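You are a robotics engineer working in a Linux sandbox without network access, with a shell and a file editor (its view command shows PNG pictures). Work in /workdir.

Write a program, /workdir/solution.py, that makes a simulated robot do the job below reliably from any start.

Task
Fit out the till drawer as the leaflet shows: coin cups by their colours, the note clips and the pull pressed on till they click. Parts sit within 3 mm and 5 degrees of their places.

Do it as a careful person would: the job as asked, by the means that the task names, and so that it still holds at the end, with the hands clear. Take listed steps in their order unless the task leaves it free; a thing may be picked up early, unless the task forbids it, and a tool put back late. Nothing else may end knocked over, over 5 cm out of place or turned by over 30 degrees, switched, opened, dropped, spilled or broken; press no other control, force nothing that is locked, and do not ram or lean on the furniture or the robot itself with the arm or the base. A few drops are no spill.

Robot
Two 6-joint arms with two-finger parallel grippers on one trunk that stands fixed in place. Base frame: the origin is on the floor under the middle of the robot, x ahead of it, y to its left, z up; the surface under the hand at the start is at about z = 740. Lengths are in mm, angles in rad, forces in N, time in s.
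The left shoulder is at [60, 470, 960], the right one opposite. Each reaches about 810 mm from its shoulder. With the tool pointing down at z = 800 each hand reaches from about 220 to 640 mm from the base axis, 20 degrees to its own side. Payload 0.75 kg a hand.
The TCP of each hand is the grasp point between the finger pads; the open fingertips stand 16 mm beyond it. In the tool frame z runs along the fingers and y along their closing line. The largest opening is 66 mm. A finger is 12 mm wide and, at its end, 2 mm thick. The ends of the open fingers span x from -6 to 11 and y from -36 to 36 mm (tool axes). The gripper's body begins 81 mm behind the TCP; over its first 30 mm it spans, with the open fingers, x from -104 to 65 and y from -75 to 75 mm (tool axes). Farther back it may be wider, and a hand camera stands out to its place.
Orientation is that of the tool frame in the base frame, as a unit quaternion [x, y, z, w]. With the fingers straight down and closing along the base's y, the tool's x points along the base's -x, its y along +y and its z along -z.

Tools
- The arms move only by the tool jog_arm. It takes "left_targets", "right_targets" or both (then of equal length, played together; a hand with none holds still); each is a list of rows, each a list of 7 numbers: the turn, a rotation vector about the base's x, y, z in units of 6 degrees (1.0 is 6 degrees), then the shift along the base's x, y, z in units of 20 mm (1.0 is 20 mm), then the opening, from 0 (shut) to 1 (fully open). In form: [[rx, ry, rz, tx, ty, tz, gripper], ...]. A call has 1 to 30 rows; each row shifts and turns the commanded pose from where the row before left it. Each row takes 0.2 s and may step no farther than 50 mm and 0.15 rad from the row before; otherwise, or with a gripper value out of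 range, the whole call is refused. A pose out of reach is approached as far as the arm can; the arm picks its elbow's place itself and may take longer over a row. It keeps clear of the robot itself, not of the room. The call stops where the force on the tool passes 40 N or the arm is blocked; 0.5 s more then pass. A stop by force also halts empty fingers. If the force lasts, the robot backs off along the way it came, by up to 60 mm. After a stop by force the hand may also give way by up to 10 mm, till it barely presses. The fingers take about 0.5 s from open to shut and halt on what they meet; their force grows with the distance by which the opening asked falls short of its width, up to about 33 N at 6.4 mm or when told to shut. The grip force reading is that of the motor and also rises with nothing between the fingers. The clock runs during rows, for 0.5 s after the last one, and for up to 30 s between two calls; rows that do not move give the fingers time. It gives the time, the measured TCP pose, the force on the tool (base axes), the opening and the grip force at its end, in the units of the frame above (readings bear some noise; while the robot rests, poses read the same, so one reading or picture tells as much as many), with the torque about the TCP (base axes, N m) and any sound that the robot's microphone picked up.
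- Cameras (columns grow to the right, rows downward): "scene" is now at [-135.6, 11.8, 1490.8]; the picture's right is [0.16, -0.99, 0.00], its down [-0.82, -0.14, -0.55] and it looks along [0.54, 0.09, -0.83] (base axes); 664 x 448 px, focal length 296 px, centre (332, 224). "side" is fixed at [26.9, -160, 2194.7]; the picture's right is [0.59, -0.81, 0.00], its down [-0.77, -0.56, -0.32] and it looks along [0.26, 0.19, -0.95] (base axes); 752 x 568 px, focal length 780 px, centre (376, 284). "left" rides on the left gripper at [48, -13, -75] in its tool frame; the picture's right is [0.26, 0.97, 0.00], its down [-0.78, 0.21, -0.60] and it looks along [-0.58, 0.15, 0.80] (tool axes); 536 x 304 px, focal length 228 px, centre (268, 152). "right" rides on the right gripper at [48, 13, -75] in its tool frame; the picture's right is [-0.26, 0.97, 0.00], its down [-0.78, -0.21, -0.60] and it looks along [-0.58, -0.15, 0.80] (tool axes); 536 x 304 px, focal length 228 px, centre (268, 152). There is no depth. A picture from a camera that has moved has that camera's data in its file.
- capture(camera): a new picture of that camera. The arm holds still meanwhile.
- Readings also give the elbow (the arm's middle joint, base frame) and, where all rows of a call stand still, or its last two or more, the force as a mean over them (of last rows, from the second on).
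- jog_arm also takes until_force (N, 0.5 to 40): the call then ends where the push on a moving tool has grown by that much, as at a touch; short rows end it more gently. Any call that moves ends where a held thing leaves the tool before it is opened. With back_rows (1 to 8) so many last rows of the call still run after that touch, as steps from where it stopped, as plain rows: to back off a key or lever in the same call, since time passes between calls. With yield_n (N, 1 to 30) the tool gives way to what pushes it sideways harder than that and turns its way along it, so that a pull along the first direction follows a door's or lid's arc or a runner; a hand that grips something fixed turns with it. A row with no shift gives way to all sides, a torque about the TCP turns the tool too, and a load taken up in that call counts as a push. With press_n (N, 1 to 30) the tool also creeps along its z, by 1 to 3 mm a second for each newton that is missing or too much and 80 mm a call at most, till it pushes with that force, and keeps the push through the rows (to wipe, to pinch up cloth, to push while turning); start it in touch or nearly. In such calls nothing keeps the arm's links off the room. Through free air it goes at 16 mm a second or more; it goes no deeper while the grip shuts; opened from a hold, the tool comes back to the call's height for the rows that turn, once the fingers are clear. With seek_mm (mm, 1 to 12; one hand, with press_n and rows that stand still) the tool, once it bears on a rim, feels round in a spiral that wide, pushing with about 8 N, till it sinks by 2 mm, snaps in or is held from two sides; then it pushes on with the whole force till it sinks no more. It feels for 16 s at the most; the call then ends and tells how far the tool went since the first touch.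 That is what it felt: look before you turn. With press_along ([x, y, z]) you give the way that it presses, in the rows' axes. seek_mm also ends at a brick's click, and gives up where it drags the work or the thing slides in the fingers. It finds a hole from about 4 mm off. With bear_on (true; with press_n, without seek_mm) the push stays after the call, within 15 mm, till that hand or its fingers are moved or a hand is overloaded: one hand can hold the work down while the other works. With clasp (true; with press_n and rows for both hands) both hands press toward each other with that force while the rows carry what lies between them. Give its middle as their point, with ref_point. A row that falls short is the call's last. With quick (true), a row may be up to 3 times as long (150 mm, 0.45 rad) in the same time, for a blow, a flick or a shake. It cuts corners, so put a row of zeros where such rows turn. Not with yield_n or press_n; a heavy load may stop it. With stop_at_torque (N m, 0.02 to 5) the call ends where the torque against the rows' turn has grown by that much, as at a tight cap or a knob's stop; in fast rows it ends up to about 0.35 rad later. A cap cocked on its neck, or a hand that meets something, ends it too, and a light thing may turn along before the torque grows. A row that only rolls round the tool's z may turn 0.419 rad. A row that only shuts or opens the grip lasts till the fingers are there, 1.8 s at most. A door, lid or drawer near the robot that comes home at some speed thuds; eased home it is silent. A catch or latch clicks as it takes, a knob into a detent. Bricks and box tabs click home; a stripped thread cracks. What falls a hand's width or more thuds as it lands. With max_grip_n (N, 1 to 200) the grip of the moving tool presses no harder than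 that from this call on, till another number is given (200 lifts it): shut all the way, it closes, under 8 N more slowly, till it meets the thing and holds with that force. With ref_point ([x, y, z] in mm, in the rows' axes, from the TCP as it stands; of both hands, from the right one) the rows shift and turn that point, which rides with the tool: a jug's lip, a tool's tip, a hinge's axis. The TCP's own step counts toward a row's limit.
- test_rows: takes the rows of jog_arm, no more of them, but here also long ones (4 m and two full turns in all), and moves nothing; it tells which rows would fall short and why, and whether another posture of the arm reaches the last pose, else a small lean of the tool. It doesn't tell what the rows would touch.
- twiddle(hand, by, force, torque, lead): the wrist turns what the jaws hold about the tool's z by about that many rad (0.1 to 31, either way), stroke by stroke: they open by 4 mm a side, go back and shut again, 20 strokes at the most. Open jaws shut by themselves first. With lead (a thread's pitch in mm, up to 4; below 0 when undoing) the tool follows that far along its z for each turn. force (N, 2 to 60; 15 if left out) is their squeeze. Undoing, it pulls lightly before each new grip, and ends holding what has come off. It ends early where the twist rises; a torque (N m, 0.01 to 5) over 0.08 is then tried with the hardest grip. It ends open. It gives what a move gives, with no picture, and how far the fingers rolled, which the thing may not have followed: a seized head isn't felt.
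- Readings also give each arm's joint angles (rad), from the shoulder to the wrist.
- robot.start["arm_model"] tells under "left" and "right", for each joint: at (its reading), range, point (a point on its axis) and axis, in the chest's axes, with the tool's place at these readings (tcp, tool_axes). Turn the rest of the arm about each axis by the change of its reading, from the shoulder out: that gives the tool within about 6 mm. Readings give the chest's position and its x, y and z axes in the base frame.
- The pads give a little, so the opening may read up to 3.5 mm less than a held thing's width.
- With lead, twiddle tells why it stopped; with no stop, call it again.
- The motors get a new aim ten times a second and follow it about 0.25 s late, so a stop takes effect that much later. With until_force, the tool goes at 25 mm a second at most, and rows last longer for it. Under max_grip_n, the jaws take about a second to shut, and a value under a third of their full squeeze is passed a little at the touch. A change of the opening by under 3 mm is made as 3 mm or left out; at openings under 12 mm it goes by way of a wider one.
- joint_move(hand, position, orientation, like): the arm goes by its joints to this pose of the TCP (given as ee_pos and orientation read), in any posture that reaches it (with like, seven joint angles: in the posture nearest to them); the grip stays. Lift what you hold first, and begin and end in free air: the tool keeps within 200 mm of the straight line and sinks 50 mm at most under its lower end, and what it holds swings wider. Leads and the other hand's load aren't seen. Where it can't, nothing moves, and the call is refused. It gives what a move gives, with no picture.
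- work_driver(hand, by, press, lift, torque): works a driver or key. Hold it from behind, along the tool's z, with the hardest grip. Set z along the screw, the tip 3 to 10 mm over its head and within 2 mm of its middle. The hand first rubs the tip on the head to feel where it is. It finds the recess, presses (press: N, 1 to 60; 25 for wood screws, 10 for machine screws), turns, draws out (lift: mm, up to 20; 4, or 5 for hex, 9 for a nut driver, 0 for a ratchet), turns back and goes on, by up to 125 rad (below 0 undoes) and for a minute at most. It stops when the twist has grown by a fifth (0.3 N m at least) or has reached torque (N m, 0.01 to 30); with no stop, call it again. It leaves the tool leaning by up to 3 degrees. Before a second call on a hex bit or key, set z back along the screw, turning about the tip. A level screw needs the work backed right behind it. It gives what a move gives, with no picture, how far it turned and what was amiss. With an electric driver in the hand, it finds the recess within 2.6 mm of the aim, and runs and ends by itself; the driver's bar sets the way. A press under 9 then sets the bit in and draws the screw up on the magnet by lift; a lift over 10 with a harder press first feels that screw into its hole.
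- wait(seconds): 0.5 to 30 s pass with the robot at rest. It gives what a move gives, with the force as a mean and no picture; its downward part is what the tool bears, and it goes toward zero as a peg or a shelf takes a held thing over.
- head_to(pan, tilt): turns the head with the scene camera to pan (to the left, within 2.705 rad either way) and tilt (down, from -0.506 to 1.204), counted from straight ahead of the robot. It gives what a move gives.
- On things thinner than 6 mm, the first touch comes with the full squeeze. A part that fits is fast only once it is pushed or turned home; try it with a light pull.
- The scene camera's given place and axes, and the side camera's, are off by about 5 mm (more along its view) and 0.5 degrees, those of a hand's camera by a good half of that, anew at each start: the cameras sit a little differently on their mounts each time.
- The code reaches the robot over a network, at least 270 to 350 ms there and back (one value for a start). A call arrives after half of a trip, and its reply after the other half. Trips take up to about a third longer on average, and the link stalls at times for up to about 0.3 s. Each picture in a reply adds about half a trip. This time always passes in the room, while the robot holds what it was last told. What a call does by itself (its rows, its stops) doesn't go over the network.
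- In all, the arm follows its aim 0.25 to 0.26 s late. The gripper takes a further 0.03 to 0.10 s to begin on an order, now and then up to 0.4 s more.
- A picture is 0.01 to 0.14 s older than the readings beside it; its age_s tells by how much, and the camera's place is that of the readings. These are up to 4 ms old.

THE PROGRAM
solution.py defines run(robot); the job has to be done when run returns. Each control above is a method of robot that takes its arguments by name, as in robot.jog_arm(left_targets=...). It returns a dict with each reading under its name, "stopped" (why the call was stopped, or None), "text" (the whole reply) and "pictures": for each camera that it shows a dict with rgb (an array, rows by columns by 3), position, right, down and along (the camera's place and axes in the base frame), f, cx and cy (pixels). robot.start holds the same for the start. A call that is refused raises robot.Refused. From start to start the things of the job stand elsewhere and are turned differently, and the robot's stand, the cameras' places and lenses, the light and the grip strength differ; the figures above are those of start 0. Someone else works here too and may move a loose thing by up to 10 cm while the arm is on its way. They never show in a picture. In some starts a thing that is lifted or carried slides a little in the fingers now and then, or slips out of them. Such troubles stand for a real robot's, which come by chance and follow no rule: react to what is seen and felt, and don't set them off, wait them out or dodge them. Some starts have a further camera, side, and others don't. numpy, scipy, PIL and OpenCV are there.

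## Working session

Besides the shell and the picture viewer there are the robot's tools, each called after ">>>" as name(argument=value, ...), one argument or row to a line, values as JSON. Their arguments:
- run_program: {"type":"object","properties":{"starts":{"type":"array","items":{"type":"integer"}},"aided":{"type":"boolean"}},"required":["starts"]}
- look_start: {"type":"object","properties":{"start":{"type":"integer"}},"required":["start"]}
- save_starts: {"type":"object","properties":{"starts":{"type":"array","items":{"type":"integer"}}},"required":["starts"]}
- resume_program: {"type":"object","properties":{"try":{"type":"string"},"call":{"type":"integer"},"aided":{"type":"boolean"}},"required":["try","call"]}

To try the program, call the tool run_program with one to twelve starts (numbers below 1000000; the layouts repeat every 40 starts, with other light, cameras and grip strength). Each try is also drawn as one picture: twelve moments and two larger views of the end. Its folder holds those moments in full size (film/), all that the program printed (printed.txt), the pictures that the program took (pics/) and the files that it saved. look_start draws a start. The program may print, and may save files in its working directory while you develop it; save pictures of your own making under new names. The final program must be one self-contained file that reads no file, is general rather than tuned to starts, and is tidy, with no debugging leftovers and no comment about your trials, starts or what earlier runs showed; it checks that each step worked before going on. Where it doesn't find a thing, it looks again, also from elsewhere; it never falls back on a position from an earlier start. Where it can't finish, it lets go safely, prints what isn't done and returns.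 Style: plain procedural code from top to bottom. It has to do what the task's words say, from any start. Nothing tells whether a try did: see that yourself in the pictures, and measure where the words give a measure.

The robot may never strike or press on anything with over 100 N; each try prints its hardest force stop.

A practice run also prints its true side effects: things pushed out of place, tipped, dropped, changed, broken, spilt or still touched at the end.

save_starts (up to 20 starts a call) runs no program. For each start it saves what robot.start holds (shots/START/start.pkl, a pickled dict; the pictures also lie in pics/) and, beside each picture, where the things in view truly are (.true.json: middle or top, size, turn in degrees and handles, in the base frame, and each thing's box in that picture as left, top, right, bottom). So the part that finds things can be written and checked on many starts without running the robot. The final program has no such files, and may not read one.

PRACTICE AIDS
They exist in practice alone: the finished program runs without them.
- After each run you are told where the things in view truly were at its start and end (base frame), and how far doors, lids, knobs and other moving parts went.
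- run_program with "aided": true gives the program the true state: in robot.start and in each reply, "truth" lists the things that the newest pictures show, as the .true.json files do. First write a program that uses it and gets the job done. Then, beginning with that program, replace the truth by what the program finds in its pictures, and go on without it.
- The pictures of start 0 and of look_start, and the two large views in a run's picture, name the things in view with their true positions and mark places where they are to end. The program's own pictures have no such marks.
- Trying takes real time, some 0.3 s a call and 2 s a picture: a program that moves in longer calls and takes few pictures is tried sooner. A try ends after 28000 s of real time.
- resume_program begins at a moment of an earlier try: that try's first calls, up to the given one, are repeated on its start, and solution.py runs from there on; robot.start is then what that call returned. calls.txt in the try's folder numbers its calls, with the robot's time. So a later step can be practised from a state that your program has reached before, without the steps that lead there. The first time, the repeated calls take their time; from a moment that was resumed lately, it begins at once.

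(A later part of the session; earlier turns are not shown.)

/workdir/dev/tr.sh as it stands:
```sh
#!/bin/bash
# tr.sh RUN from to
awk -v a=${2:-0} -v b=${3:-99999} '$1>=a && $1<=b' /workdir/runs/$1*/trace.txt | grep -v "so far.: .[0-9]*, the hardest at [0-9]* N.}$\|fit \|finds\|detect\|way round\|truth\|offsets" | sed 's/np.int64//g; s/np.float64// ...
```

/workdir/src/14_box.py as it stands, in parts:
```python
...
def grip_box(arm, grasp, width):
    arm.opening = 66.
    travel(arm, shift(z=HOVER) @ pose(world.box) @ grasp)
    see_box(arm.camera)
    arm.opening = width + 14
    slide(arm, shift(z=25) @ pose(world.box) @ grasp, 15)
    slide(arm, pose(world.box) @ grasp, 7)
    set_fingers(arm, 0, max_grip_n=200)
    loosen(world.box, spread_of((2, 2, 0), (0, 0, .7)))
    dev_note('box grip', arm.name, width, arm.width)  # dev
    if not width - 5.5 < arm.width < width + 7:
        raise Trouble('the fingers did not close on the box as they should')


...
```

>>> run_program(
  starts=[124,126,128,130,134,135,136,137,138,139],
  aided=true,
)

```text
start 124: the program ran to its end; ended at 2223 s after 1094 calls; force stops 0; side effects: none; picture: runs/047_start124/film.png
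truly, at the start (base frame, mm): till drawer box middle [547.0, -42.0, 767.0], turned -92.0 degrees; long divider middle [513.0, -280.0, 757.0], turned -2.0 degrees; long divider middle [512.0, -318.0, 757.0], turned -2.0 degrees; short divider middle [510.0, -356.0, 757.0], turned -2.0 degrees; short divider middle [509.0, -394.0, 757.0], turned -2.0 degrees; short divider middle [508.0, -432.0, 757.0], turned -2.0 degrees; oak front middle [515.0, -237.0, 767.0], turned 178.0 degrees; coin cup middle [529.0, 330.0, 760.0], turned -1.0 degrees; coin cup middle [434.0, 523.0, 760.0], turned 153.0 degrees; coin cup middle [466.0, 194.0, 760.0], turned -179.0 degrees; coin cup middle [397.0, 278.0, 760.0], turned -18.0 degrees; coin cup middle [619.0, 493.0, 760.0], turned 9.0 degrees; coin cup middle [454.0, 441.0, 760.0], turned -34.0 degrees; coin cup middle [405.0, 164.0, 760.0], turned -97.0 degrees; coin cup middle [470.0, 265.0, 760.0], turned -104.0 degrees; brass pull middle [383.0, 45.0, 748.0], turned -91.0 degrees
truly, at the end (base frame, mm): till drawer box middle [471.0, -1.0, 767.0], turned -97.0 degrees; long divider middle [391.0, 9.0, 761.0], turned 83.0 degrees; long divider middle [446.0, 3.0, 761.0], turned 83.0 degrees; short divider middle [486.0, 71.0, 761.0], turned -7.0 degrees; short divider middle [469.0, -73.0, 761.0], turned -7.0 degrees; short divider middle [477.0, -1.0, 761.0], turned -7.0 degrees; oak front middle [367.0, 12.0, 771.0], turned -97.0 degrees; coin cup middle [433.0, 129.0, 768.0], turned -97.0 degrees; coin cup middle [425.0, 58.0, 768.0], turned 83.0 degrees; coin cup middle [430.0, 97.0, 768.0], turned 83.0 degrees; coin cup middle [421.0, 26.0, 768.0], turned -97.0 degrees; coin cup middle [413.0, -45.0, 768.0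], turned -97.0 degrees; coin cup middle [417.0, -13.0, 768.0], turned 83.0 degrees; coin cup middle [408.0, -85.0, 768.0], turned 83.0 degrees; coin cup middle [404.0, -118.0, 768.0], turned -97.0 degrees; brass pull middle [392.0, 401.0, 748.0], turned -76.0 degrees
SURVEY t=158 b 4 d 5 d 5 d? 5 d? 6 d? 6 f 4 c 4 c 3 c 3 c 2 c 5 c 3 c 2 c 3 p 2 unknown: []
0:445 1:507 2:625 3:756 4:866 5:941 6:1020 7:1094 8:1178 9:1272 10:1352 11:1436 12:1606 13:1712 14:1834 15!!:2210

start 126: the program ran to its end; ended at 1854 s after 891 calls; force stops 0; side effects: none; picture: runs/047_start126/film.png
truly, at the start (base frame, mm): till drawer box middle [462.0, -25.0, 767.0], turned -88.0 degrees; long divider middle [452.0, -248.0, 757.0], turned 1.0 degrees; long divider middle [453.0, -286.0, 757.0], turned 1.0 degrees; short divider middle [454.0, -324.0, 757.0], turned 1.0 degrees; short divider middle [455.0, -362.0, 757.0], turned 1.0 degrees; short divider middle [455.0, -400.0, 757.0], turned 1.0 degrees; oak front middle [452.0, -205.0, 767.0], turned -179.0 degrees; coin cup middle [435.0, 403.0, 760.0], turned -94.0 degrees; coin cup middle [349.0, 541.0, 760.0], turned -159.0 degrees; coin cup middle [290.0, 109.0, 760.0], turned -93.0 degrees; coin cup middle [292.0, 292.0, 760.0], turned -103.0 degrees; coin cup middle [538.0, 479.0, 760.0], turned 84.0 degrees; coin cup middle [339.0, 405.0, 760.0], turned 153.0 degrees; coin cup middle [369.0, 205.0, 760.0], turned 57.0 degrees; coin cup middle [398.0, 290.0, 760.0], turned 76.0 degrees; brass pull middle [292.0, 35.0, 748.0], turned -84.0 degrees
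truly, at the end (base frame, mm): till drawer box middle [468.0, 12.0, 767.0], turned -74.0 degrees; long divider middle [391.0, -9.0, 761.0], turned -74.0 degrees; long divider middle [444.0, 6.0, 761.0], turned -74.0 degrees; short divider middle [455.0, 84.0, 761.0], turned 16.0 degrees; short divider middle [474.0, 14.0, 761.0], turned 16.0 degrees; short divider middle [494.0, -55.0, 761.0], turned 16.0 degrees; oak front middle [368.0, -16.0, 771.0], turned -74.0 degrees; coin cup middle [403.0, 49.0, 768.0], turned -74.0 degrees; coin cup middle [383.0, 118.0, 768.0], turned 106.0 degrees; coin cup middle [392.0, 87.0, 768.0], turned 106.0 degrees; coin cup middle [423.0, -20.0, 768.0], turned 106.0 degrees; coin cup middle [432.0, -51.0, 768.0], turned 106.0 degrees; coin cup middle [412.0, 18.0, 768.0], turned 106.0 degrees; coin cup middle [443.0, -90.0, 768.0], turned 106.0 degrees; coin cup middle [452.0, -121.0, 768.0], turned 106.0 degrees; brass pull middle [292.0, 35.0, 748.0], turned -84.0 degrees
SURVEY t=172 b 1 d 1 d 1 d? 1 d? 1 d? 1 f 1 c 1 c 2 c 0 c 1 c 1 c 1 c 1 c 1 p 0 unknown: []
0:457 1:568 2:652 3:745 4:835 5:911 6:988 7:1061 8:1144 9:1216 10:1293 11:1400 12:1510 13:1632 14:1686 15:1743 16!!:1842

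start 128: the program ran to its end; ended at 2243 s after 1079 calls; force stops 0; side effects: none; picture: runs/047_start128/film.png
truly, at the start (base frame, mm): till drawer box middle [443.0, -56.0, 767.0], turned -101.0 degrees; long divider middle [377.0, -300.0, 757.0], turned -4.0 degrees; long divider middle [374.0, -338.0, 757.0], turned -4.0 degrees; short divider middle [371.0, -376.0, 757.0], turned -4.0 degrees; short divider middle [368.0, -414.0, 757.0], turned -4.0 degrees; short divider middle [366.0, -452.0, 757.0], turned -4.0 degrees; oak front middle [380.0, -258.0, 767.0], turned 176.0 degrees; coin cup middle [342.0, 348.0, 760.0], turned -122.0 degrees; coin cup middle [266.0, 426.0, 760.0], turned -11.0 degrees; coin cup middle [358.0, 167.0, 760.0], turned -27.0 degrees; coin cup middle [282.0, 243.0, 760.0], turned -73.0 degrees; coin cup middle [338.0, 469.0, 760.0], turned 0.0 degrees; coin cup middle [262.0, 332.0, 760.0], turned -132.0 degrees; coin cup middle [250.0, 166.0, 760.0], turned -179.0 degrees; coin cup middle [398.0, 234.0, 760.0], turned -71.0 degrees; brass pull middle [270.0, -88.0, 748.0], turned -85.0 degrees
truly, at the end (base frame, mm): till drawer box middle [420.0, -66.0, 767.0], turned -93.0 degrees; long divider middle [339.0, -61.0, 761.0], turned 87.0 degrees; long divider middle [395.0, -64.0, 761.0], turned 87.0 degrees; short divider middle [430.0, 6.0, 761.0], turned -4.0 degrees; short divider middle [426.0, -66.0, 761.0], turned -4.0 degrees; short divider middle [422.0, -138.0, 761.0], turned -3.0 degrees; oak front middle [315.0, -60.0, 771.0], turned -93.0 degrees; coin cup middle [370.0, -10.0, 768.0], turned -93.0 degrees; coin cup middle [372.0, 29.0, 768.0], turned -93.0 degrees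; coin cup middle [374.0, 61.0, 768.0], turned -93.0 degrees; coin cup middle [364.0, -114.0, 768.0], turned 86.0 degrees; coin cup middle [368.0, -42.0, 768.0], turned -93.0 degrees; coin cup middle [366.0, -82.0, 768.0], turned -94.0 degrees; coin cup middle [362.0, -154.0, 768.0], turned -93.0 degrees; coin cup middle [360.0, -186.0, 768.0], turned -93.0 degrees; brass pull middle [302.0, -59.0, 771.0], turned 87.0 degrees
SURVEY t=136 b 6 d 8 d 8 d 9 d 10 d 10 f 8 c 4 c 3 c 5 c 5 c 3 c 3 c 6 c 4 p 7 unknown: []
0:233 1:297 2:415 3:509 4:596 5:672 6:755 7:833 8:916 9:1226 10:1320 11:1399 12:1510 13:1599 14:1718 15:1825 16:1920 17:2035 18:2233

start 130: the program ran to its end; ended at 2073 s after 1007 calls; force stops 0; side effects: none; picture: runs/047_start130/film.png
truly, at the start (base frame, mm): till drawer box middle [481.0, -107.0, 767.0], turned -16.0 degrees; long divider middle [390.0, -330.0, 757.0], turned -5.0 degrees; long divider middle [386.0, -368.0, 757.0], turned -5.0 degrees; short divider middle [383.0, -406.0, 757.0], turned -5.0 degrees; short divider middle [395.0, -445.0, 757.0], turned -5.0 degrees; short divider middle [376.0, -481.0, 757.0], turned -5.0 degrees; oak front middle [394.0, -287.0, 767.0], turned 175.0 degrees; coin cup middle [392.0, 320.0, 760.0], turned -120.0 degrees; coin cup middle [320.0, 463.0, 760.0], turned 90.0 degrees; coin cup middle [454.0, 95.0, 760.0], turned 17.0 degrees; coin cup middle [383.0, 112.0, 760.0], turned -122.0 degrees; coin cup middle [396.0, 425.0, 760.0], turned 75.0 degrees; coin cup middle [308.0, 223.0, 760.0], turned -64.0 degrees; coin cup middle [282.0, 132.0, 760.0], turned -134.0 degrees; coin cup middle [424.0, 208.0, 760.0], turned -112.0 degrees; brass pull middle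 [274.0, 30.0, 748.0], turned -76.0 degrees
truly, at the end (base frame, mm): till drawer box middle [451.0, -91.0, 767.0], turned -31.0 degrees; long divider middle [410.0, -160.0, 761.0], turned -31.0 degrees; long divider middle [438.0, -112.0, 761.0], turned -30.0 degrees; short divider middle [454.0, -86.0, 761.0], turned 59.0 degrees; short divider middle [516.0, -122.0, 761.0], turned 60.0 degrees; short divider middle [392.0, -49.0, 761.0], turned 59.0 degrees; oak front middle [397.0, -181.0, 771.0], turned -31.0 degrees; coin cup middle [345.0, -89.0, 768.0], turned 149.0 degrees; coin cup middle [378.0, -109.0, 768.0], turned -31.0 degrees; coin cup middle [317.0, -73.0, 768.0], turned -31.0 degrees; coin cup middle [406.0, -126.0, 768.0], turned 149.0 degrees; coin cup middle [469.0, -162.0, 768.0], turned 149.0 degrees; coin cup middle [441.0, -146.0, 768.0], turned -31.0 degrees; coin cup middle [531.0, -200.0, 768.0], turned 149.0 degrees; coin cup middle [503.0, -183.0, 768.0], turned 149.0 degrees; brass pull middle [274.0, 30.0, 748.0], turned -76.0 degrees
SURVEY t=142 b 3 d 4 d 6 d 4 d 4 d 5 f 4 c 3 c 2 c 3 c 3 c? 3 c 3 c 2 c 2 p 3 unknown: []
0:265 1:326 2:412 3:502 4:591 5:661 6:756 7:824 8:928 9:1006 10:1115 11:1244 12:1320 13:1447 14:1520 15:1587 16:1696 17!!:2062

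start 134: the program ran to its end; ended at 2361 s after 1105 calls; force stops 0; side effects: none; picture: runs/047_start134/film.png
truly, at the start (base frame, mm): till drawer box middle [399.0, 43.0, 767.0], turned -85.0 degrees; long divider middle [378.0, -203.0, 757.0], turned 0.0 degrees; long divider middle [379.0, -241.0, 757.0], turned 0.0 degrees; short divider middle [379.0, -279.0, 757.0], turned 0.0 degrees; short divider middle [379.0, -317.0, 757.0], turned 0.0 degrees; short divider middle [379.0, -355.0, 757.0], turned 0.0 degrees; oak front middle [378.0, -160.0, 767.0], turned -180.0 degrees; coin cup middle [320.0, 431.0, 760.0], turned -136.0 degrees; coin cup middle [293.0, 539.0, 760.0], turned -147.0 degrees; coin cup middle [351.0, 242.0, 760.0], turned 110.0 degrees; coin cup middle [261.0, 351.0, 760.0], turned 29.0 degrees; coin cup middle [360.0, 540.0, 760.0], turned -91.0 degrees; coin cup middle [231.0, 426.0, 760.0], turned -17.0 degrees; coin cup middle [272.0, 251.0, 760.0], turned -106.0 degrees; coin cup middle [346.0, 315.0, 760.0], turned -99.0 degrees; brass pull middle [216.0, 148.0, 748.0], turned -93.0 degrees
truly, at the end (base frame, mm): till drawer box middle [406.0, 65.0, 767.0], turned -82.0 degrees; long divider middle [382.0, 62.0, 761.0], turned 98.0 degrees; long divider middle [326.0, 54.0, 761.0], turned 98.0 degrees; short divider middle [402.0, 138.0, 761.0], turned 8.0 degrees; short divider middle [413.0, 66.0, 761.0], turned 8.0 degrees; short divider middle [423.0, -5.0, 761.0], turned 8.0 degrees; oak front middle [302.0, 50.0, 771.0], turned -82.0 degrees; coin cup middle [347.0, 110.0, 768.0], turned 98.0 degrees; coin cup middle [336.0, 181.0, 768.0], turned 98.0 degrees; coin cup middle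 [341.0, 149.0, 768.0], turned 99.0 degrees; coin cup middle [351.0, 78.0, 768.0], turned -83.0 degrees; coin cup middle [357.0, 38.0, 768.0], turned 98.0 degrees; coin cup middle [362.0, 6.0, 768.0], turned -82.0 degrees; coin cup middle [372.0, -65.0, 768.0], turned 98.0 degrees; coin cup middle [367.0, -33.0, 768.0], turned 98.0 degrees; brass pull middle [209.0, 242.0, 748.0], turned -68.0 degrees
SURVEY t=252 b 3 d 5 d 4 d 4 d 5 d 5 f 4 c 1 c 1 c 2 c 1 c 1 c 1 c 2 c 2 p 3 unknown: []
0:320 1:377 2:486 3:634 4:738 5:803 6:882 7:951 8:1025 9:1103 10:1181 11:1258 12:1368 13:1445 14:1505 15:1556 16:1713 17:1800 18!!:2357

start 135: the program ran to its end; ended at 2073 s after 980 calls; force stops 0; side effects: none; picture: runs/047_start135/film.png
truly, at the start (base frame, mm): till drawer box middle [536.0, 59.0, 767.0], turned 93.0 degrees; long divider middle [502.0, -206.0, 757.0], turned 6.0 degrees; long divider middle [506.0, -244.0, 757.0], turned 6.0 degrees; short divider middle [510.0, -282.0, 757.0], turned 6.0 degrees; short divider middle [514.0, -319.0, 757.0], turned 6.0 degrees; short divider middle [518.0, -357.0, 757.0], turned 6.0 degrees; oak front middle [504.0, -163.0, 767.0], turned -174.0 degrees; coin cup middle [382.0, 397.0, 760.0], turned -125.0 degrees; coin cup middle [426.0, 562.0, 760.0], turned 179.0 degrees; coin cup middle [424.0, 272.0, 760.0], turned -92.0 degrees; coin cup middle [311.0, 319.0, 760.0], turned -81.0 degrees; coin cup middle [336.0, 486.0, 760.0], turned 141.0 degrees; coin cup middle [289.0, 403.0, 760.0], turned 48.0 degrees; coin cup middle [353.0, 175.0, 760.0], turned -114.0 degrees; coin cup middle [398.0, 337.0, 760.0], turned -80.0 degrees; brass pull middle [319.0, 34.0, 748.0], turned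 -80.0 degrees
truly, at the end (base frame, mm): till drawer box middle [405.0, 92.0, 767.0], turned 101.0 degrees; long divider middle [430.0, 97.0, 761.0], turned 101.0 degrees; long divider middle [485.0, 108.0, 761.0], turned 101.0 degrees; short divider middle [399.0, 91.0, 761.0], turned -169.0 degrees; short divider middle [386.0, 162.0, 761.0], turned -169.0 degrees; short divider middle [413.0, 20.0, 761.0], turned -169.0 degrees; oak front middle [508.0, 113.0, 771.0], turned 101.0 degrees; coin cup middle [481.0, -20.0, 768.0], turned -79.0 degrees; coin cup middle [475.0, 12.0, 768.0], turned -79.0 degrees; coin cup middle [468.0, 50.0, 768.0], turned -79.0 degrees; coin cup middle [454.0, 121.0, 768.0], turned -79.0 degrees; coin cup middle [462.0, 82.0, 768.0], turned 101.0 degrees; coin cup middle [448.0, 153.0, 768.0], turned -79.0 degrees; coin cup middle [434.0, 225.0, 768.0], turned -79.0 degrees; coin cup middle [440.0, 193.0, 768.0], turned -79.0 degrees; brass pull middle [521.0, 115.0, 771.0], turned 101.0 degrees
SURVEY t=155 b 10 d 12 d 12 d? 12 d? 12 d? 12 f 11 c 10 c 9 c 10 c 9 c 9 c 8 c 10 c 9 p 10 unknown: []
0:366 1:459 2:583 3:724 4:846 5:945 6:1037 7:1131 8:1207 9:1288 10:1359 11:1442 12:1518 13:1590 14:1662 15:1744 16:1854 17:1974 18:2063

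start 136: the program ran to its end; ended at 2253 s after 1106 calls; force stops 0; side effects: none; picture: runs/047_start136/film.png
truly, at the start (base frame, mm): till drawer box middle [483.0, -106.0, 767.0], turned -6.0 degrees; long divider middle [393.0, -364.0, 757.0], turned -6.0 degrees; long divider middle [387.0, -402.0, 757.0], turned -6.0 degrees; short divider middle [385.0, -440.0, 757.0], turned -6.0 degrees; short divider middle [381.0, -478.0, 757.0], turned -6.0 degrees; short divider middle [376.0, -515.0, 757.0], turned -6.0 degrees; oak front middle [396.0, -265.0, 763.0], turned 178.0 degrees; coin cup middle [450.0, 267.0, 760.0], turned -99.0 degrees; coin cup middle [462.0, 351.0, 760.0], turned 80.0 degrees; coin cup middle [437.0, 64.0, 760.0], turned -95.0 degrees; coin cup middle [307.0, 173.0, 760.0], turned -115.0 degrees; coin cup middle [368.0, 392.0, 760.0], turned 162.0 degrees; coin cup middle [342.0, 245.0, 760.0], turned -103.0 degrees; coin cup middle [309.0, 108.0, 760.0], turned 79.0 degrees; coin cup middle [519.0, 53.0, 760.0], turned 80.0 degrees; brass pull middle [288.0, -61.0, 748.0], turned -81.0 degrees
truly, at the end (base frame, mm): till drawer box middle [441.0, -16.0, 767.0], turned -28.0 degrees; long divider middle [404.0, -88.0, 761.0], turned -28.0 degrees; long divider middle [429.0, -38.0, 761.0], turned -28.0 degrees; short divider middle [444.0, -11.0, 761.0], turned 62.0 degrees; short divider middle [380.0, 23.0, 761.0], turned 62.0 degrees; short divider middle [508.0, -44.0, 761.0], turned 62.0 degrees; oak front middle [393.0, -109.0, 771.0], turned -28.0 degrees; coin cup middle [307.0, -6.0, 768.0], turned -28.0 degrees; coin cup middle [370.0, -39.0, 768.0], turned -27.0 degrees; coin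 cup middle [335.0, -21.0, 768.0], turned 152.0 degrees; coin cup middle [464.0, -88.0, 768.0], turned 152.0 degrees; coin cup middle [399.0, -54.0, 768.0], turned -28.0 degrees; coin cup middle [435.0, -73.0, 768.0], turned 152.0 degrees; coin cup middle [527.0, -121.0, 768.0], turned -28.0 degrees; coin cup middle [498.0, -106.0, 768.0], turned -28.0 degrees; brass pull middle [387.0, -121.0, 771.0], turned -28.0 degrees
SURVEY t=146 b 1 d? 1 d 1 d? 2 d? 1 d? 2 f? 1 c 3 c 3 c 2 c 3 c 3 c 3 c 3 c 2 p 2 unknown: []
0:378 1:473 2:566 3:656 4:741 5:829 6:911 7:997 8:1085 9:1176 10:1271 11:1388 12:1532 13:1677 14:1775 15:1845 16:2073 17:2159 18:2242

start 137: the program ran to its end; ended at 1991 s after 912 calls; force stops 0; side effects: none; picture: runs/047_start137/film.png
truly, at the start (base frame, mm): till drawer box middle [443.0, 4.0, 767.0], turned -90.0 degrees; long divider middle [386.0, -243.0, 757.0], turned -7.0 degrees; long divider middle [381.0, -281.0, 757.0], turned -7.0 degrees; short divider middle [377.0, -319.0, 757.0], turned -7.0 degrees; short divider middle [372.0, -356.0, 757.0], turned -7.0 degrees; short divider middle [368.0, -394.0, 757.0], turned -7.0 degrees; oak front middle [391.0, -200.0, 767.0], turned 173.0 degrees; coin cup middle [420.0, 400.0, 760.0], turned -122.0 degrees; coin cup middle [296.0, 449.0, 760.0], turned -24.0 degrees; coin cup middle [406.0, 225.0, 760.0], turned -125.0 degrees; coin cup middle [302.0, 305.0, 760.0], turned -105.0 degrees; coin cup middle [399.0, 497.0, 760.0], turned 116.0 degrees; coin cup middle [317.0, 369.0, 760.0], turned -69.0 degrees; coin cup middle [295.0, 227.0, 760.0], turned -87.0 degrees; coin cup middle [442.0, 336.0, 760.0], turned -95.0 degrees; brass pull middle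 [261.0, 72.0, 748.0], turned -99.0 degrees
truly, at the end (base frame, mm): till drawer box middle [435.0, 45.0, 767.0], turned -76.0 degrees; long divider middle [356.0, 25.0, 761.0], turned 104.0 degrees; long divider middle [411.0, 39.0, 761.0], turned -76.0 degrees; short divider middle [440.0, 47.0, 761.0], turned 14.0 degrees; short divider middle [458.0, -24.0, 761.0], turned 14.0 degrees; short divider middle [423.0, 116.0, 761.0], turned 14.0 degrees; oak front middle [333.0, 19.0, 771.0], turned -76.0 degrees; coin cup middle [360.0, 120.0, 768.0], turned 104.0 degrees; coin cup middle [352.0, 152.0, 768.0], turned -76.0 degrees; coin cup middle [370.0, 82.0, 768.0], turned -76.0 degrees; coin cup middle [390.0, 6.0, 764.0], turned 143.0 degrees; coin cup middle [385.0, 271.0, 760.0], turned 97.0 degrees; coin cup middle [378.0, 51.0, 768.0], turned -76.0 degrees; coin cup middle [295.0, 227.0, 760.0], turned -87.0 degrees; coin cup middle [442.0, 336.0, 760.0], turned -95.0 degrees; brass pull middle [261.0, 72.0, 748.0], turned -99.0 degrees
SURVEY t=157 b 3 d 5 d 2 d? 2 d? 3 d? 2 f 2 c 5 c 5 c 4 c 4 c 5 c 5 c 4 c 4 p 3 unknown: []
0:263 1:411 2:499 3:605 4:710 5:796 6:875 7:1011 8:1092 9:1175 10:1268 11!!:1971

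start 138: the program ran to its end; ended at 2352 s after 1158 calls; force stops 0; side effects: none; picture: runs/047_start138/film.png
truly, at the start (base frame, mm): till drawer box middle [457.0, -137.0, 767.0], turned 169.0 degrees; long divider middle [375.0, -381.0, 757.0], turned -6.0 degrees; long divider middle [386.0, -420.0, 757.0], turned -5.0 degrees; short divider middle [368.0, -456.0, 757.0], turned -6.0 degrees; short divider middle [364.0, -494.0, 757.0], turned -6.0 degrees; short divider middle [361.0, -532.0, 757.0], turned -6.0 degrees; oak front middle [421.0, -290.0, 763.0], turned 174.0 degrees; coin cup middle [416.0, 218.0, 760.0], turned -104.0 degrees; coin cup middle [320.0, 341.0, 760.0], turned -127.0 degrees; coin cup middle [395.0, 58.0, 760.0], turned 6.0 degrees; coin cup middle [276.0, 152.0, 760.0], turned -82.0 degrees; coin cup middle [480.0, 359.0, 760.0], turned 171.0 degrees; coin cup middle [293.0, 244.0, 760.0], turned -155.0 degrees; coin cup middle [320.0, 55.0, 760.0], turned 94.0 degrees; coin cup middle [371.0, 157.0, 760.0], turned -99.0 degrees; brass pull middle [245.0, -63.0, 748.0], turned -92.0 degrees
truly, at the end (base frame, mm): till drawer box middle [424.0, -54.0, 767.0], turned 162.0 degrees; long divider middle [449.0, 23.0, 761.0], turned -18.0 degrees; long divider middle [432.0, -30.0, 761.0], turned 162.0 degrees; short divider middle [422.0, -59.0, 761.0], turned -108.0 degrees; short divider middle [491.0, -82.0, 761.0], turned -108.0 degrees; short divider middle [354.0, -37.0, 761.0], turned -108.0 degrees; oak front middle [457.0, 46.0, 771.0], turned 162.0 degrees; coin cup middle [490.0, -20.0, 768.0], turned 162.0 degrees; coin cup middle [528.0, -32.0, 768.0], turned -18.0 degrees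; coin cup middle [559.0, -42.0, 768.0], turned -18.0 degrees; coin cup middle [422.0, 3.0, 768.0], turned 162.0 degrees; coin cup middle [459.0, -10.0, 768.0], turned -18.0 degrees; coin cup middle [392.0, 13.0, 768.0], turned 162.0 degrees; coin cup middle [322.0, 36.0, 768.0], turned 162.0 degrees; coin cup middle [353.0, 26.0, 768.0], turned -18.0 degrees; brass pull middle [461.0, 58.0, 771.0], turned 162.0 degrees
SURVEY t=136 b 1 d 2 d 2 d? 2 d 3 d? 2 f 3 c 2 c 1 c 2 c 2 c 2 c 1 c 1 c 3 p 1 unknown: []
0:412 1:608 2:708 3:799 4:894 5:971 6:1186 7:1286 8:1377 9:1480 10:1562 11:1647 12:1714 13:1783 14:1859 15:1983 16:2090 17:2264 18:2344

start 139: the program ran to its end; ended at 2030 s after 978 calls; force stops 0; side effects: none; picture: runs/047_start139/film.png
truly, at the start (base frame, mm): till drawer box middle [558.0, 57.0, 767.0], turned -86.0 degrees; long divider middle [534.0, -227.0, 757.0], turned 4.0 degrees; long divider middle [536.0, -265.0, 757.0], turned 4.0 degrees; short divider middle [539.0, -303.0, 757.0], turned 4.0 degrees; short divider middle [541.0, -341.0, 757.0], turned 4.0 degrees; short divider middle [544.0, -379.0, 757.0], turned 4.0 degrees; oak front middle [639.0, -128.0, 763.0], turned 180.0 degrees; coin cup middle [460.0, 381.0, 760.0], turned 60.0 degrees; coin cup middle [354.0, 507.0, 760.0], turned 18.0 degrees; coin cup middle [446.0, 237.0, 760.0], turned -84.0 degrees; coin cup middle [340.0, 274.0, 760.0], turned -12.0 degrees; coin cup middle [442.0, 530.0, 760.0], turned 162.0 degrees; coin cup middle [373.0, 423.0, 760.0], turned 128.0 degrees; coin cup middle [378.0, 176.0, 760.0], turned -42.0 degrees; coin cup middle [411.0, 302.0, 760.0], turned 47.0 degrees; brass pull middle [409.0, 38.0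, 748.0], turned -87.0 degrees
truly, at the end (base frame, mm): till drawer box middle [451.0, 77.0, 767.0], turned -105.0 degrees; long divider middle [427.0, 84.0, 761.0], turned 75.0 degrees; long divider middle [373.0, 99.0, 761.0], turned 75.0 degrees; short divider middle [475.0, 145.0, 761.0], turned -15.0 degrees; short divider middle [437.0, 6.0, 761.0], turned -15.0 degrees; short divider middle [456.0, 76.0, 761.0], turned -15.0 degrees; oak front middle [349.0, 104.0, 771.0], turned -105.0 degrees; coin cup middle [413.0, 142.0, 768.0], turned -105.0 degrees; coin cup middle [432.0, 211.0, 768.0], turned -105.0 degrees; coin cup middle [423.0, 180.0, 768.0], turned -105.0 degrees; coin cup middle [404.0, 111.0, 768.0], turned -105.0 degrees; coin cup middle [394.0, 73.0, 768.0], turned 75.0 degrees; coin cup middle [386.0, 42.0, 768.0], turned -105.0 degrees; coin cup middle [375.0, 3.0, 768.0], turned 75.0 degrees; coin cup middle [366.0, -29.0, 768.0], turned 75.0 degrees; brass pull middle [337.0, 108.0, 771.0], turned -105.0 degrees
SURVEY t=130 b 9 d 8 d 8 d? 7 d? 7 d? 7 f 6 c 10 c 10 c 9 c 10 c 11 c 10 c 9 c 9 p 9 unknown: []
0:285 1:348 2:510 3:639 4:737 5:823 6:906 7:983 8:1063 9:1143 10:1220 11:1321 12:1417 13:1494 14:1567 15:1685 16:1824 17:1928 18:2020
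```

```bash
cd /workdir/dev; python3 st.py 047 | grep '!\|STUCK\|NUDGE' | sed 's/the fingers/tf/g' | cut -c1-520
```

```text
124 -2 @64 L49 [90]!the grey cup is not where! c L49 L16.4 L10 SLID3
124 15 @878 L20 a5 5/6 18/18 a2 [929]!the note clip does not go! L20 a5 8/10 20/24 a2 [983]!the note clip does not go! L20 a5 4/8 18/23 a3 [1043]!the note clip does not go! L20 a3 4/5 3/4 R(-4/3) [1090]!the note clip cannot be pressed! R(-4/3) R(-4/3) [1090]!the note clip cannot be pressed! R(-4/3) R(-4/3) [1090]!the note clip cannot be pressed! R(-4/3) R(-4/3) [1090]!the note clip cannot be pressed! R(-4/3) R(-4/3) [1090]!the note clip cannot be pressed! R(-4/3) R(-4/3) [1090]!the note clip cannot be pressed! R(-4
126 -2 @79 [87]!tf met something on the! L49 SLID3
126 0 @119 R6 a3 32/41 54/62 a3 [164]!the long divider does not go! [165]!no free spot for the long! L6 a4 37/39 R(-0/13) R(0/1)
126 1 @223 R6 [232]!a part slipped out of the! u c R6 a3 34/38 R(1/1)
126 16 @836 L2.7 R20 a3 3/3 1/2 R(-2/1) [887]!the note clip cannot be pressed! R(-2/1) R(-2/1) [887]!the note clip cannot be pressed! R(-2/1) R(-2/1) [887]!the note clip cannot be pressed! R(-2/1) R(-2/1) [887]!the note clip cannot be pressed! R(-2/1) R(-2/1) [887]!the note clip cannot be pressed! R(-2/1) R(-2/1) [887]!the note clip cannot be pressed! R(-2/1) R(-2/1) [887]!the note clip cannot be pressed! R(-2/1) R(-2/1) [887]!the note clip cannot be pressed! R(-2/1) R(-2/1) [887]!the note clip cannot be pressed! R
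130 17 @819 SLID0 [845]!tf met something on the! NUDGE c [880]!no way to take a note! NUDGE c [893]!no way to take a note! NUDGE c [910]!no way to take a note! c u u u u c L2.7 R20 a6 1/2 -1/2 R(-1/2) [1003]!the note clip cannot be pressed! R(-1/2) R(-1/2) [1003]!the note clip cannot be pressed! R(-1/2) R(-1/2) [1003]!the note clip cannot be pressed! R(-1/2) R(-1/2) [1003]!the note clip cannot be pressed! R(-1/2) R(-1/2) [1003]!the note clip cannot be pressed! R(-1/2) R(-1/2) [1003]!the note clip cannot be pressed!
134 4 @313 R6 [322]!a part slipped out of the! c R6 a2 23/24 3/3 -1/1 R(-1/-0)
134 18 @878 [878]!no way to take a pull! NUDGE c [893]!no way to take a pull! NUDGE c [907]!no way to take a pull! NUDGE c [922]!no way to take a pull! NUDGE c [935]!no way to take a pull! c NUDGE c [957]!no way to take a pull! NUDGE c [971]!no way to take a pull! [973]!the pull can be neither taken! c [979]!no way to take a pull! NUDGE c [992]!no way to take a pull! NUDGE c [1025]!no way to take a pull! NUDGE c [1038]!no way to take a pull! [1040]!the pull can be neither taken! c [1047]!no way to take a pull! NUDG
135 17 @870 L16.4 [895]!tf met something on the! L16.4 a2 5/5 *snap 0/1 R(0/0)
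136 13 @735 L32 [761]!the grey cup is not where! c R49 a3 16/16 -1/-0 R(-1/1)
136 16 @898 L16.4=19.8 [909]!tf did not close on! L2.7 R20 a3 1/2 -0/2 R(-1/1) c L16.4 a3 5/6 0/1 *snap R(1/1)
136 17 @1016 [1024]!tf met something on the! L16.4 a1 2/2 -0/0 *snap R(0/2)
137 1 @133 R6 [142]!a part slipped out of the! c R6 a4 32/40 50/60 a3 33/34 R(1/1)
137 7 @432 L49 [442]!a part slipped out of the! c L49 R49 a3 18/19 1/1 R(-0/1)
137 11 @609 L49 a2 27/40 36/38 33/34 49/50 a3 [669]!the yellow cup does not go! L49 a2 25/26 25/26 25/26 46/47 a5 29/34 31/32 30/34 47/52 a4 [784]!the yellow cup does not go! L49 a5 30/31 29/32 30/32 46/49 a3 31/32 31/33 30/33 45/47 a2 29/33 30/33
138 -2 @65 L49 [89]!the grey cup is not where! c L49 SLID1 [128]!no way to take a pull! SLID4 [150]!the pull is in the way!
138 1 @205 R6 a1 26/44 49/70 a3 [249]!the long divider does not go! [250]!no free spot for the long! L6 a2 36/41 54/57 a3 36/37 R(1/1)
138 6 @494 [498]!no way to take a pull! NUDGE [506]!the pull is in the way! c L10 SLID2 L49 a3 16/16 -1/-0 R(-1/-0)
138 17 @1019 [1019]!no way to take a note! NUDGE c [1041]!tf met something on the! NUDGE c L16.4 R16.4 a1 1/1 -1/-0 *snap R(-0/0)
```

```bash
cd /workdir/dev && ./tr.sh 047_start137 585 650 | grep  "aim\|height\|since\|pressed\|RESULT\|STEP"; python3 st.py 047 7 9 11 13 | sed 's/@[0-9]* //g; s/[LR]49 //g; s/R([^)]*)//g' | cut -c1-36 | awk '{printf "%s | ", $0; if (NR%4==0) print ""}'; python3 st.py 047 6 8 10 12 | sed 's/@[0-9]* //g; s/[LR]49 //g; s/R([^)]*)//g' | cut -c1-36 | awk '{printf "%s | ", $0; if (NR%4==0) print ""}'; ls ../runs/047_start137/v | sort -n | awk '$1+0>600 && $1+0<650' | tr '\n' ' '
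```

```text
586 1210 aim [ 6.26 -1.88 42.41] [ 6.41 -1.65 42.75]
588 1213 aim [ 4.82 -0.86 40.66] [ 5.15 -0.66 40.79]
595 1244 pressed 16.11 [-1.3, 1.9, 1.9]
596 1244 height [ 1.   -0.06 15.11] [ 1.13  0.02 15.18]
597 1250 pressed 0.04 [0.4, -1.4, 6.6]
598 1250 height [ 1.99 -0.02 -1.58] [6.5  0.25 2.31]
609 1268 RESULT yellow cup True False [ 0.85  0.1  -1.05] [3.97 0.18 1.48]
609 1268 STEP 11 yellow cup cpu 55 real 1912
627 1303 aim [ 3.2  -2.29 41.5 ] [ 3.45 -2.14 41.69]
630 1307 aim [ 2.41  0.23 45.22] [ 2.6   0.52 45.49]
637 1339 pressed 31.43 [1.7, -2.9, 7.7]
639 1339 height [-6.11  1.35 27.2 ] [ 9.    1.59 40.35]
644 1364 pressed 38.26 [2.5, -4.1, 9.4]
646 1364 height [ 6.11  1.37 36.31] [ 7.22  2.02 37.7 ]
650 1382 pressed 34.55 [0.8, -3.0, 6.0]
124 7 a2 19/19 -1/-0  | 124 9 a3 25/26 15/16 7/7  | 124 11 a3 17/17 0/1  | 124 13 a1 18/18 -0/1   | 
126 7 a2 17/18 1/1  | 126 9 a2 17/17 -0/0  | 126 11 a3 25/25 17/18 -1/1  | 126 13 a3 24/24 24/25 21/22 -0/1  | 
128 7 a2 19/19 0/1  | 128 9 a4 22/22 22/22     a2 33/34 20 | 128 11 a1 18/18 -1/0  | 128 13 a3 20/20 0/1  | 
130 7 a1 17/18 -0/-0  | 130 9 a4 18/18 17/17  | 130 11 a2 22/23 21/22 0/3  | 130 13 a4 16/17 -0/1  | 
134 7 a2 17/18 -0/1  | 134 9 a3 18/18 -0/0  | 134 11 a3 18/18 -0/0  | 134 13 a2 19/20 -0/0  | 
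135 7 a2 23/23 18/19 -0/0  | 135 9 a4 21/22 2/2  | 135 11 a4 15/15 -0/1  | 135 13 a2 18/19 -0/0  | 
136 7 a6 15/15 -0/1  | 136 9 a4 12/16 -2/2  | 136 11 a3 19/19 -1/0  | 136 13 L32 [761]!the grey cup is not | 
137 7 [442]!a part slipped out of th | 137 9 a5 17/17 -0/1  | 137 11 a2 27/40 36/38 33/34 49/50 a3 | 138 7 a2 34/35 20/20 -1/-0  | 
138 9 a2 24/24 21/21 20/21  | 138 11 a3 18/18 -0/0  | 138 13 a1 18/19 0/1  | 139 7 a4 17/17 -0/0  | 
139 9 a3 19/19 -0/1  | 139 11 a1 17/17 -0/1  | 139 13 a1 18/18 0/0  | 124 6 a2 15/15 -0/0  | 124 8 a5 16/17 -1/-0  | 124 10 a1 13/13 -1/-0  | 124 12 L32 a4 18/18 -0/-0  | 
126 6 a2 16/17 -0/0  | 126 8 a6 15/16 -0/0  | 126 10 a2 17/17 -1/-0  | 126 12 a2 17/17 -0/0  | 
128 6 a2 18/18 0/1  | 128 8 a3 16/16 0/1  | 128 10 a4 17/18 -1/-0  | 128 12 a3 17/17 -1/0  | 
130 6 a2 25/26 18/19 -1/1  | 130 8 a2 16/17 -0/0  | 130 10 a4 18/18 -1/0  | 130 12 a3 16/17 -1/1  | 
134 6 a2 16/16 -0/0  | 134 8 a2 17/17 -1/0  | 134 10 a2 18/18 -1/-0  | 134 12 a3 17/19 -0/2   | 
135 6 a3 16/16 0/1  | 135 8 a2 17/18 2/2  | 135 10 a2 18/18 0/1  | 135 12 a3 17/17 -1/0  | 
136 6 a3 16/16 -1/1  | 136 8 a4 16/17 -0/0  | 136 10 a3 18/18 -1/0  | 136 12 a2 16/16 0/1  | 
137 6 a2 16/16 -0/0  | 137 8 a2 18/18 0/0  | 137 10 a3 15/15 -2/2  | 138 6 [498]!no way to take a pull! N | 
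138 8 a3 19/19 0/0  | 138 10 a5 15/16 -1/1  | 138 12 a1 17/17 -0/0  | 139 6 a3 17/17 -0/0  | 
139 8 a3 17/17 -0/0  | 139 10 a3 16/17 -0/0  | 139 12 a3 17/17 0/1  | 604.png 607.png 609.png 611.png 613.png 620.png 622.png 624.png 626.png 627.png 629.png 630.png 638.png 639.png 645.png 646.png 
```

```bash
cd /workdir/dev && python3 ov.py 047_start137 2 0.6 598 609 630 639; ./tr.sh 047_start128 | awk '/STEP 9/,/STEP 10/' | grep  "height\|since\|RESULT\|TROUBLE" | cut -c1-110 | head -14
```

```text
472 980 height [-0.09  0.9  21.55] [ 0.4   0.99 21.94]
474 986 height [ 0.    0.94 21.5 ] [ 0.52  1.11 21.91]
485 1004 RESULT yellow cup True False [-9.29  0.39 12.34] [ 8.48  1.14 27.41]
500 1040 RESULT yellow cup True False [-9.15  0.05 13.02] [ 5.05  1.13 24.76]
516 1075 RESULT yellow cup True False [-10.16  -0.68  12.39] [ 6.64  0.04 27.48]
531 1107 RESULT yellow cup True False [-11.41   0.01  10.32] [ 7.66  0.53 27.15]
570 1194 height [-3.22  0.8  33.01] [-2.06  1.52 34.29]
575 1211 height [-1.67 -0.4  19.53] [-1.17 -0.24 20.07]
577 1217 height [-2.61  0.7  -0.01] [-2.18  0.8   0.42]
583 1226 RESULT yellow cup True False [-1.43 -0.36  0.32] [ 0.24 -0.15  1.48]
```

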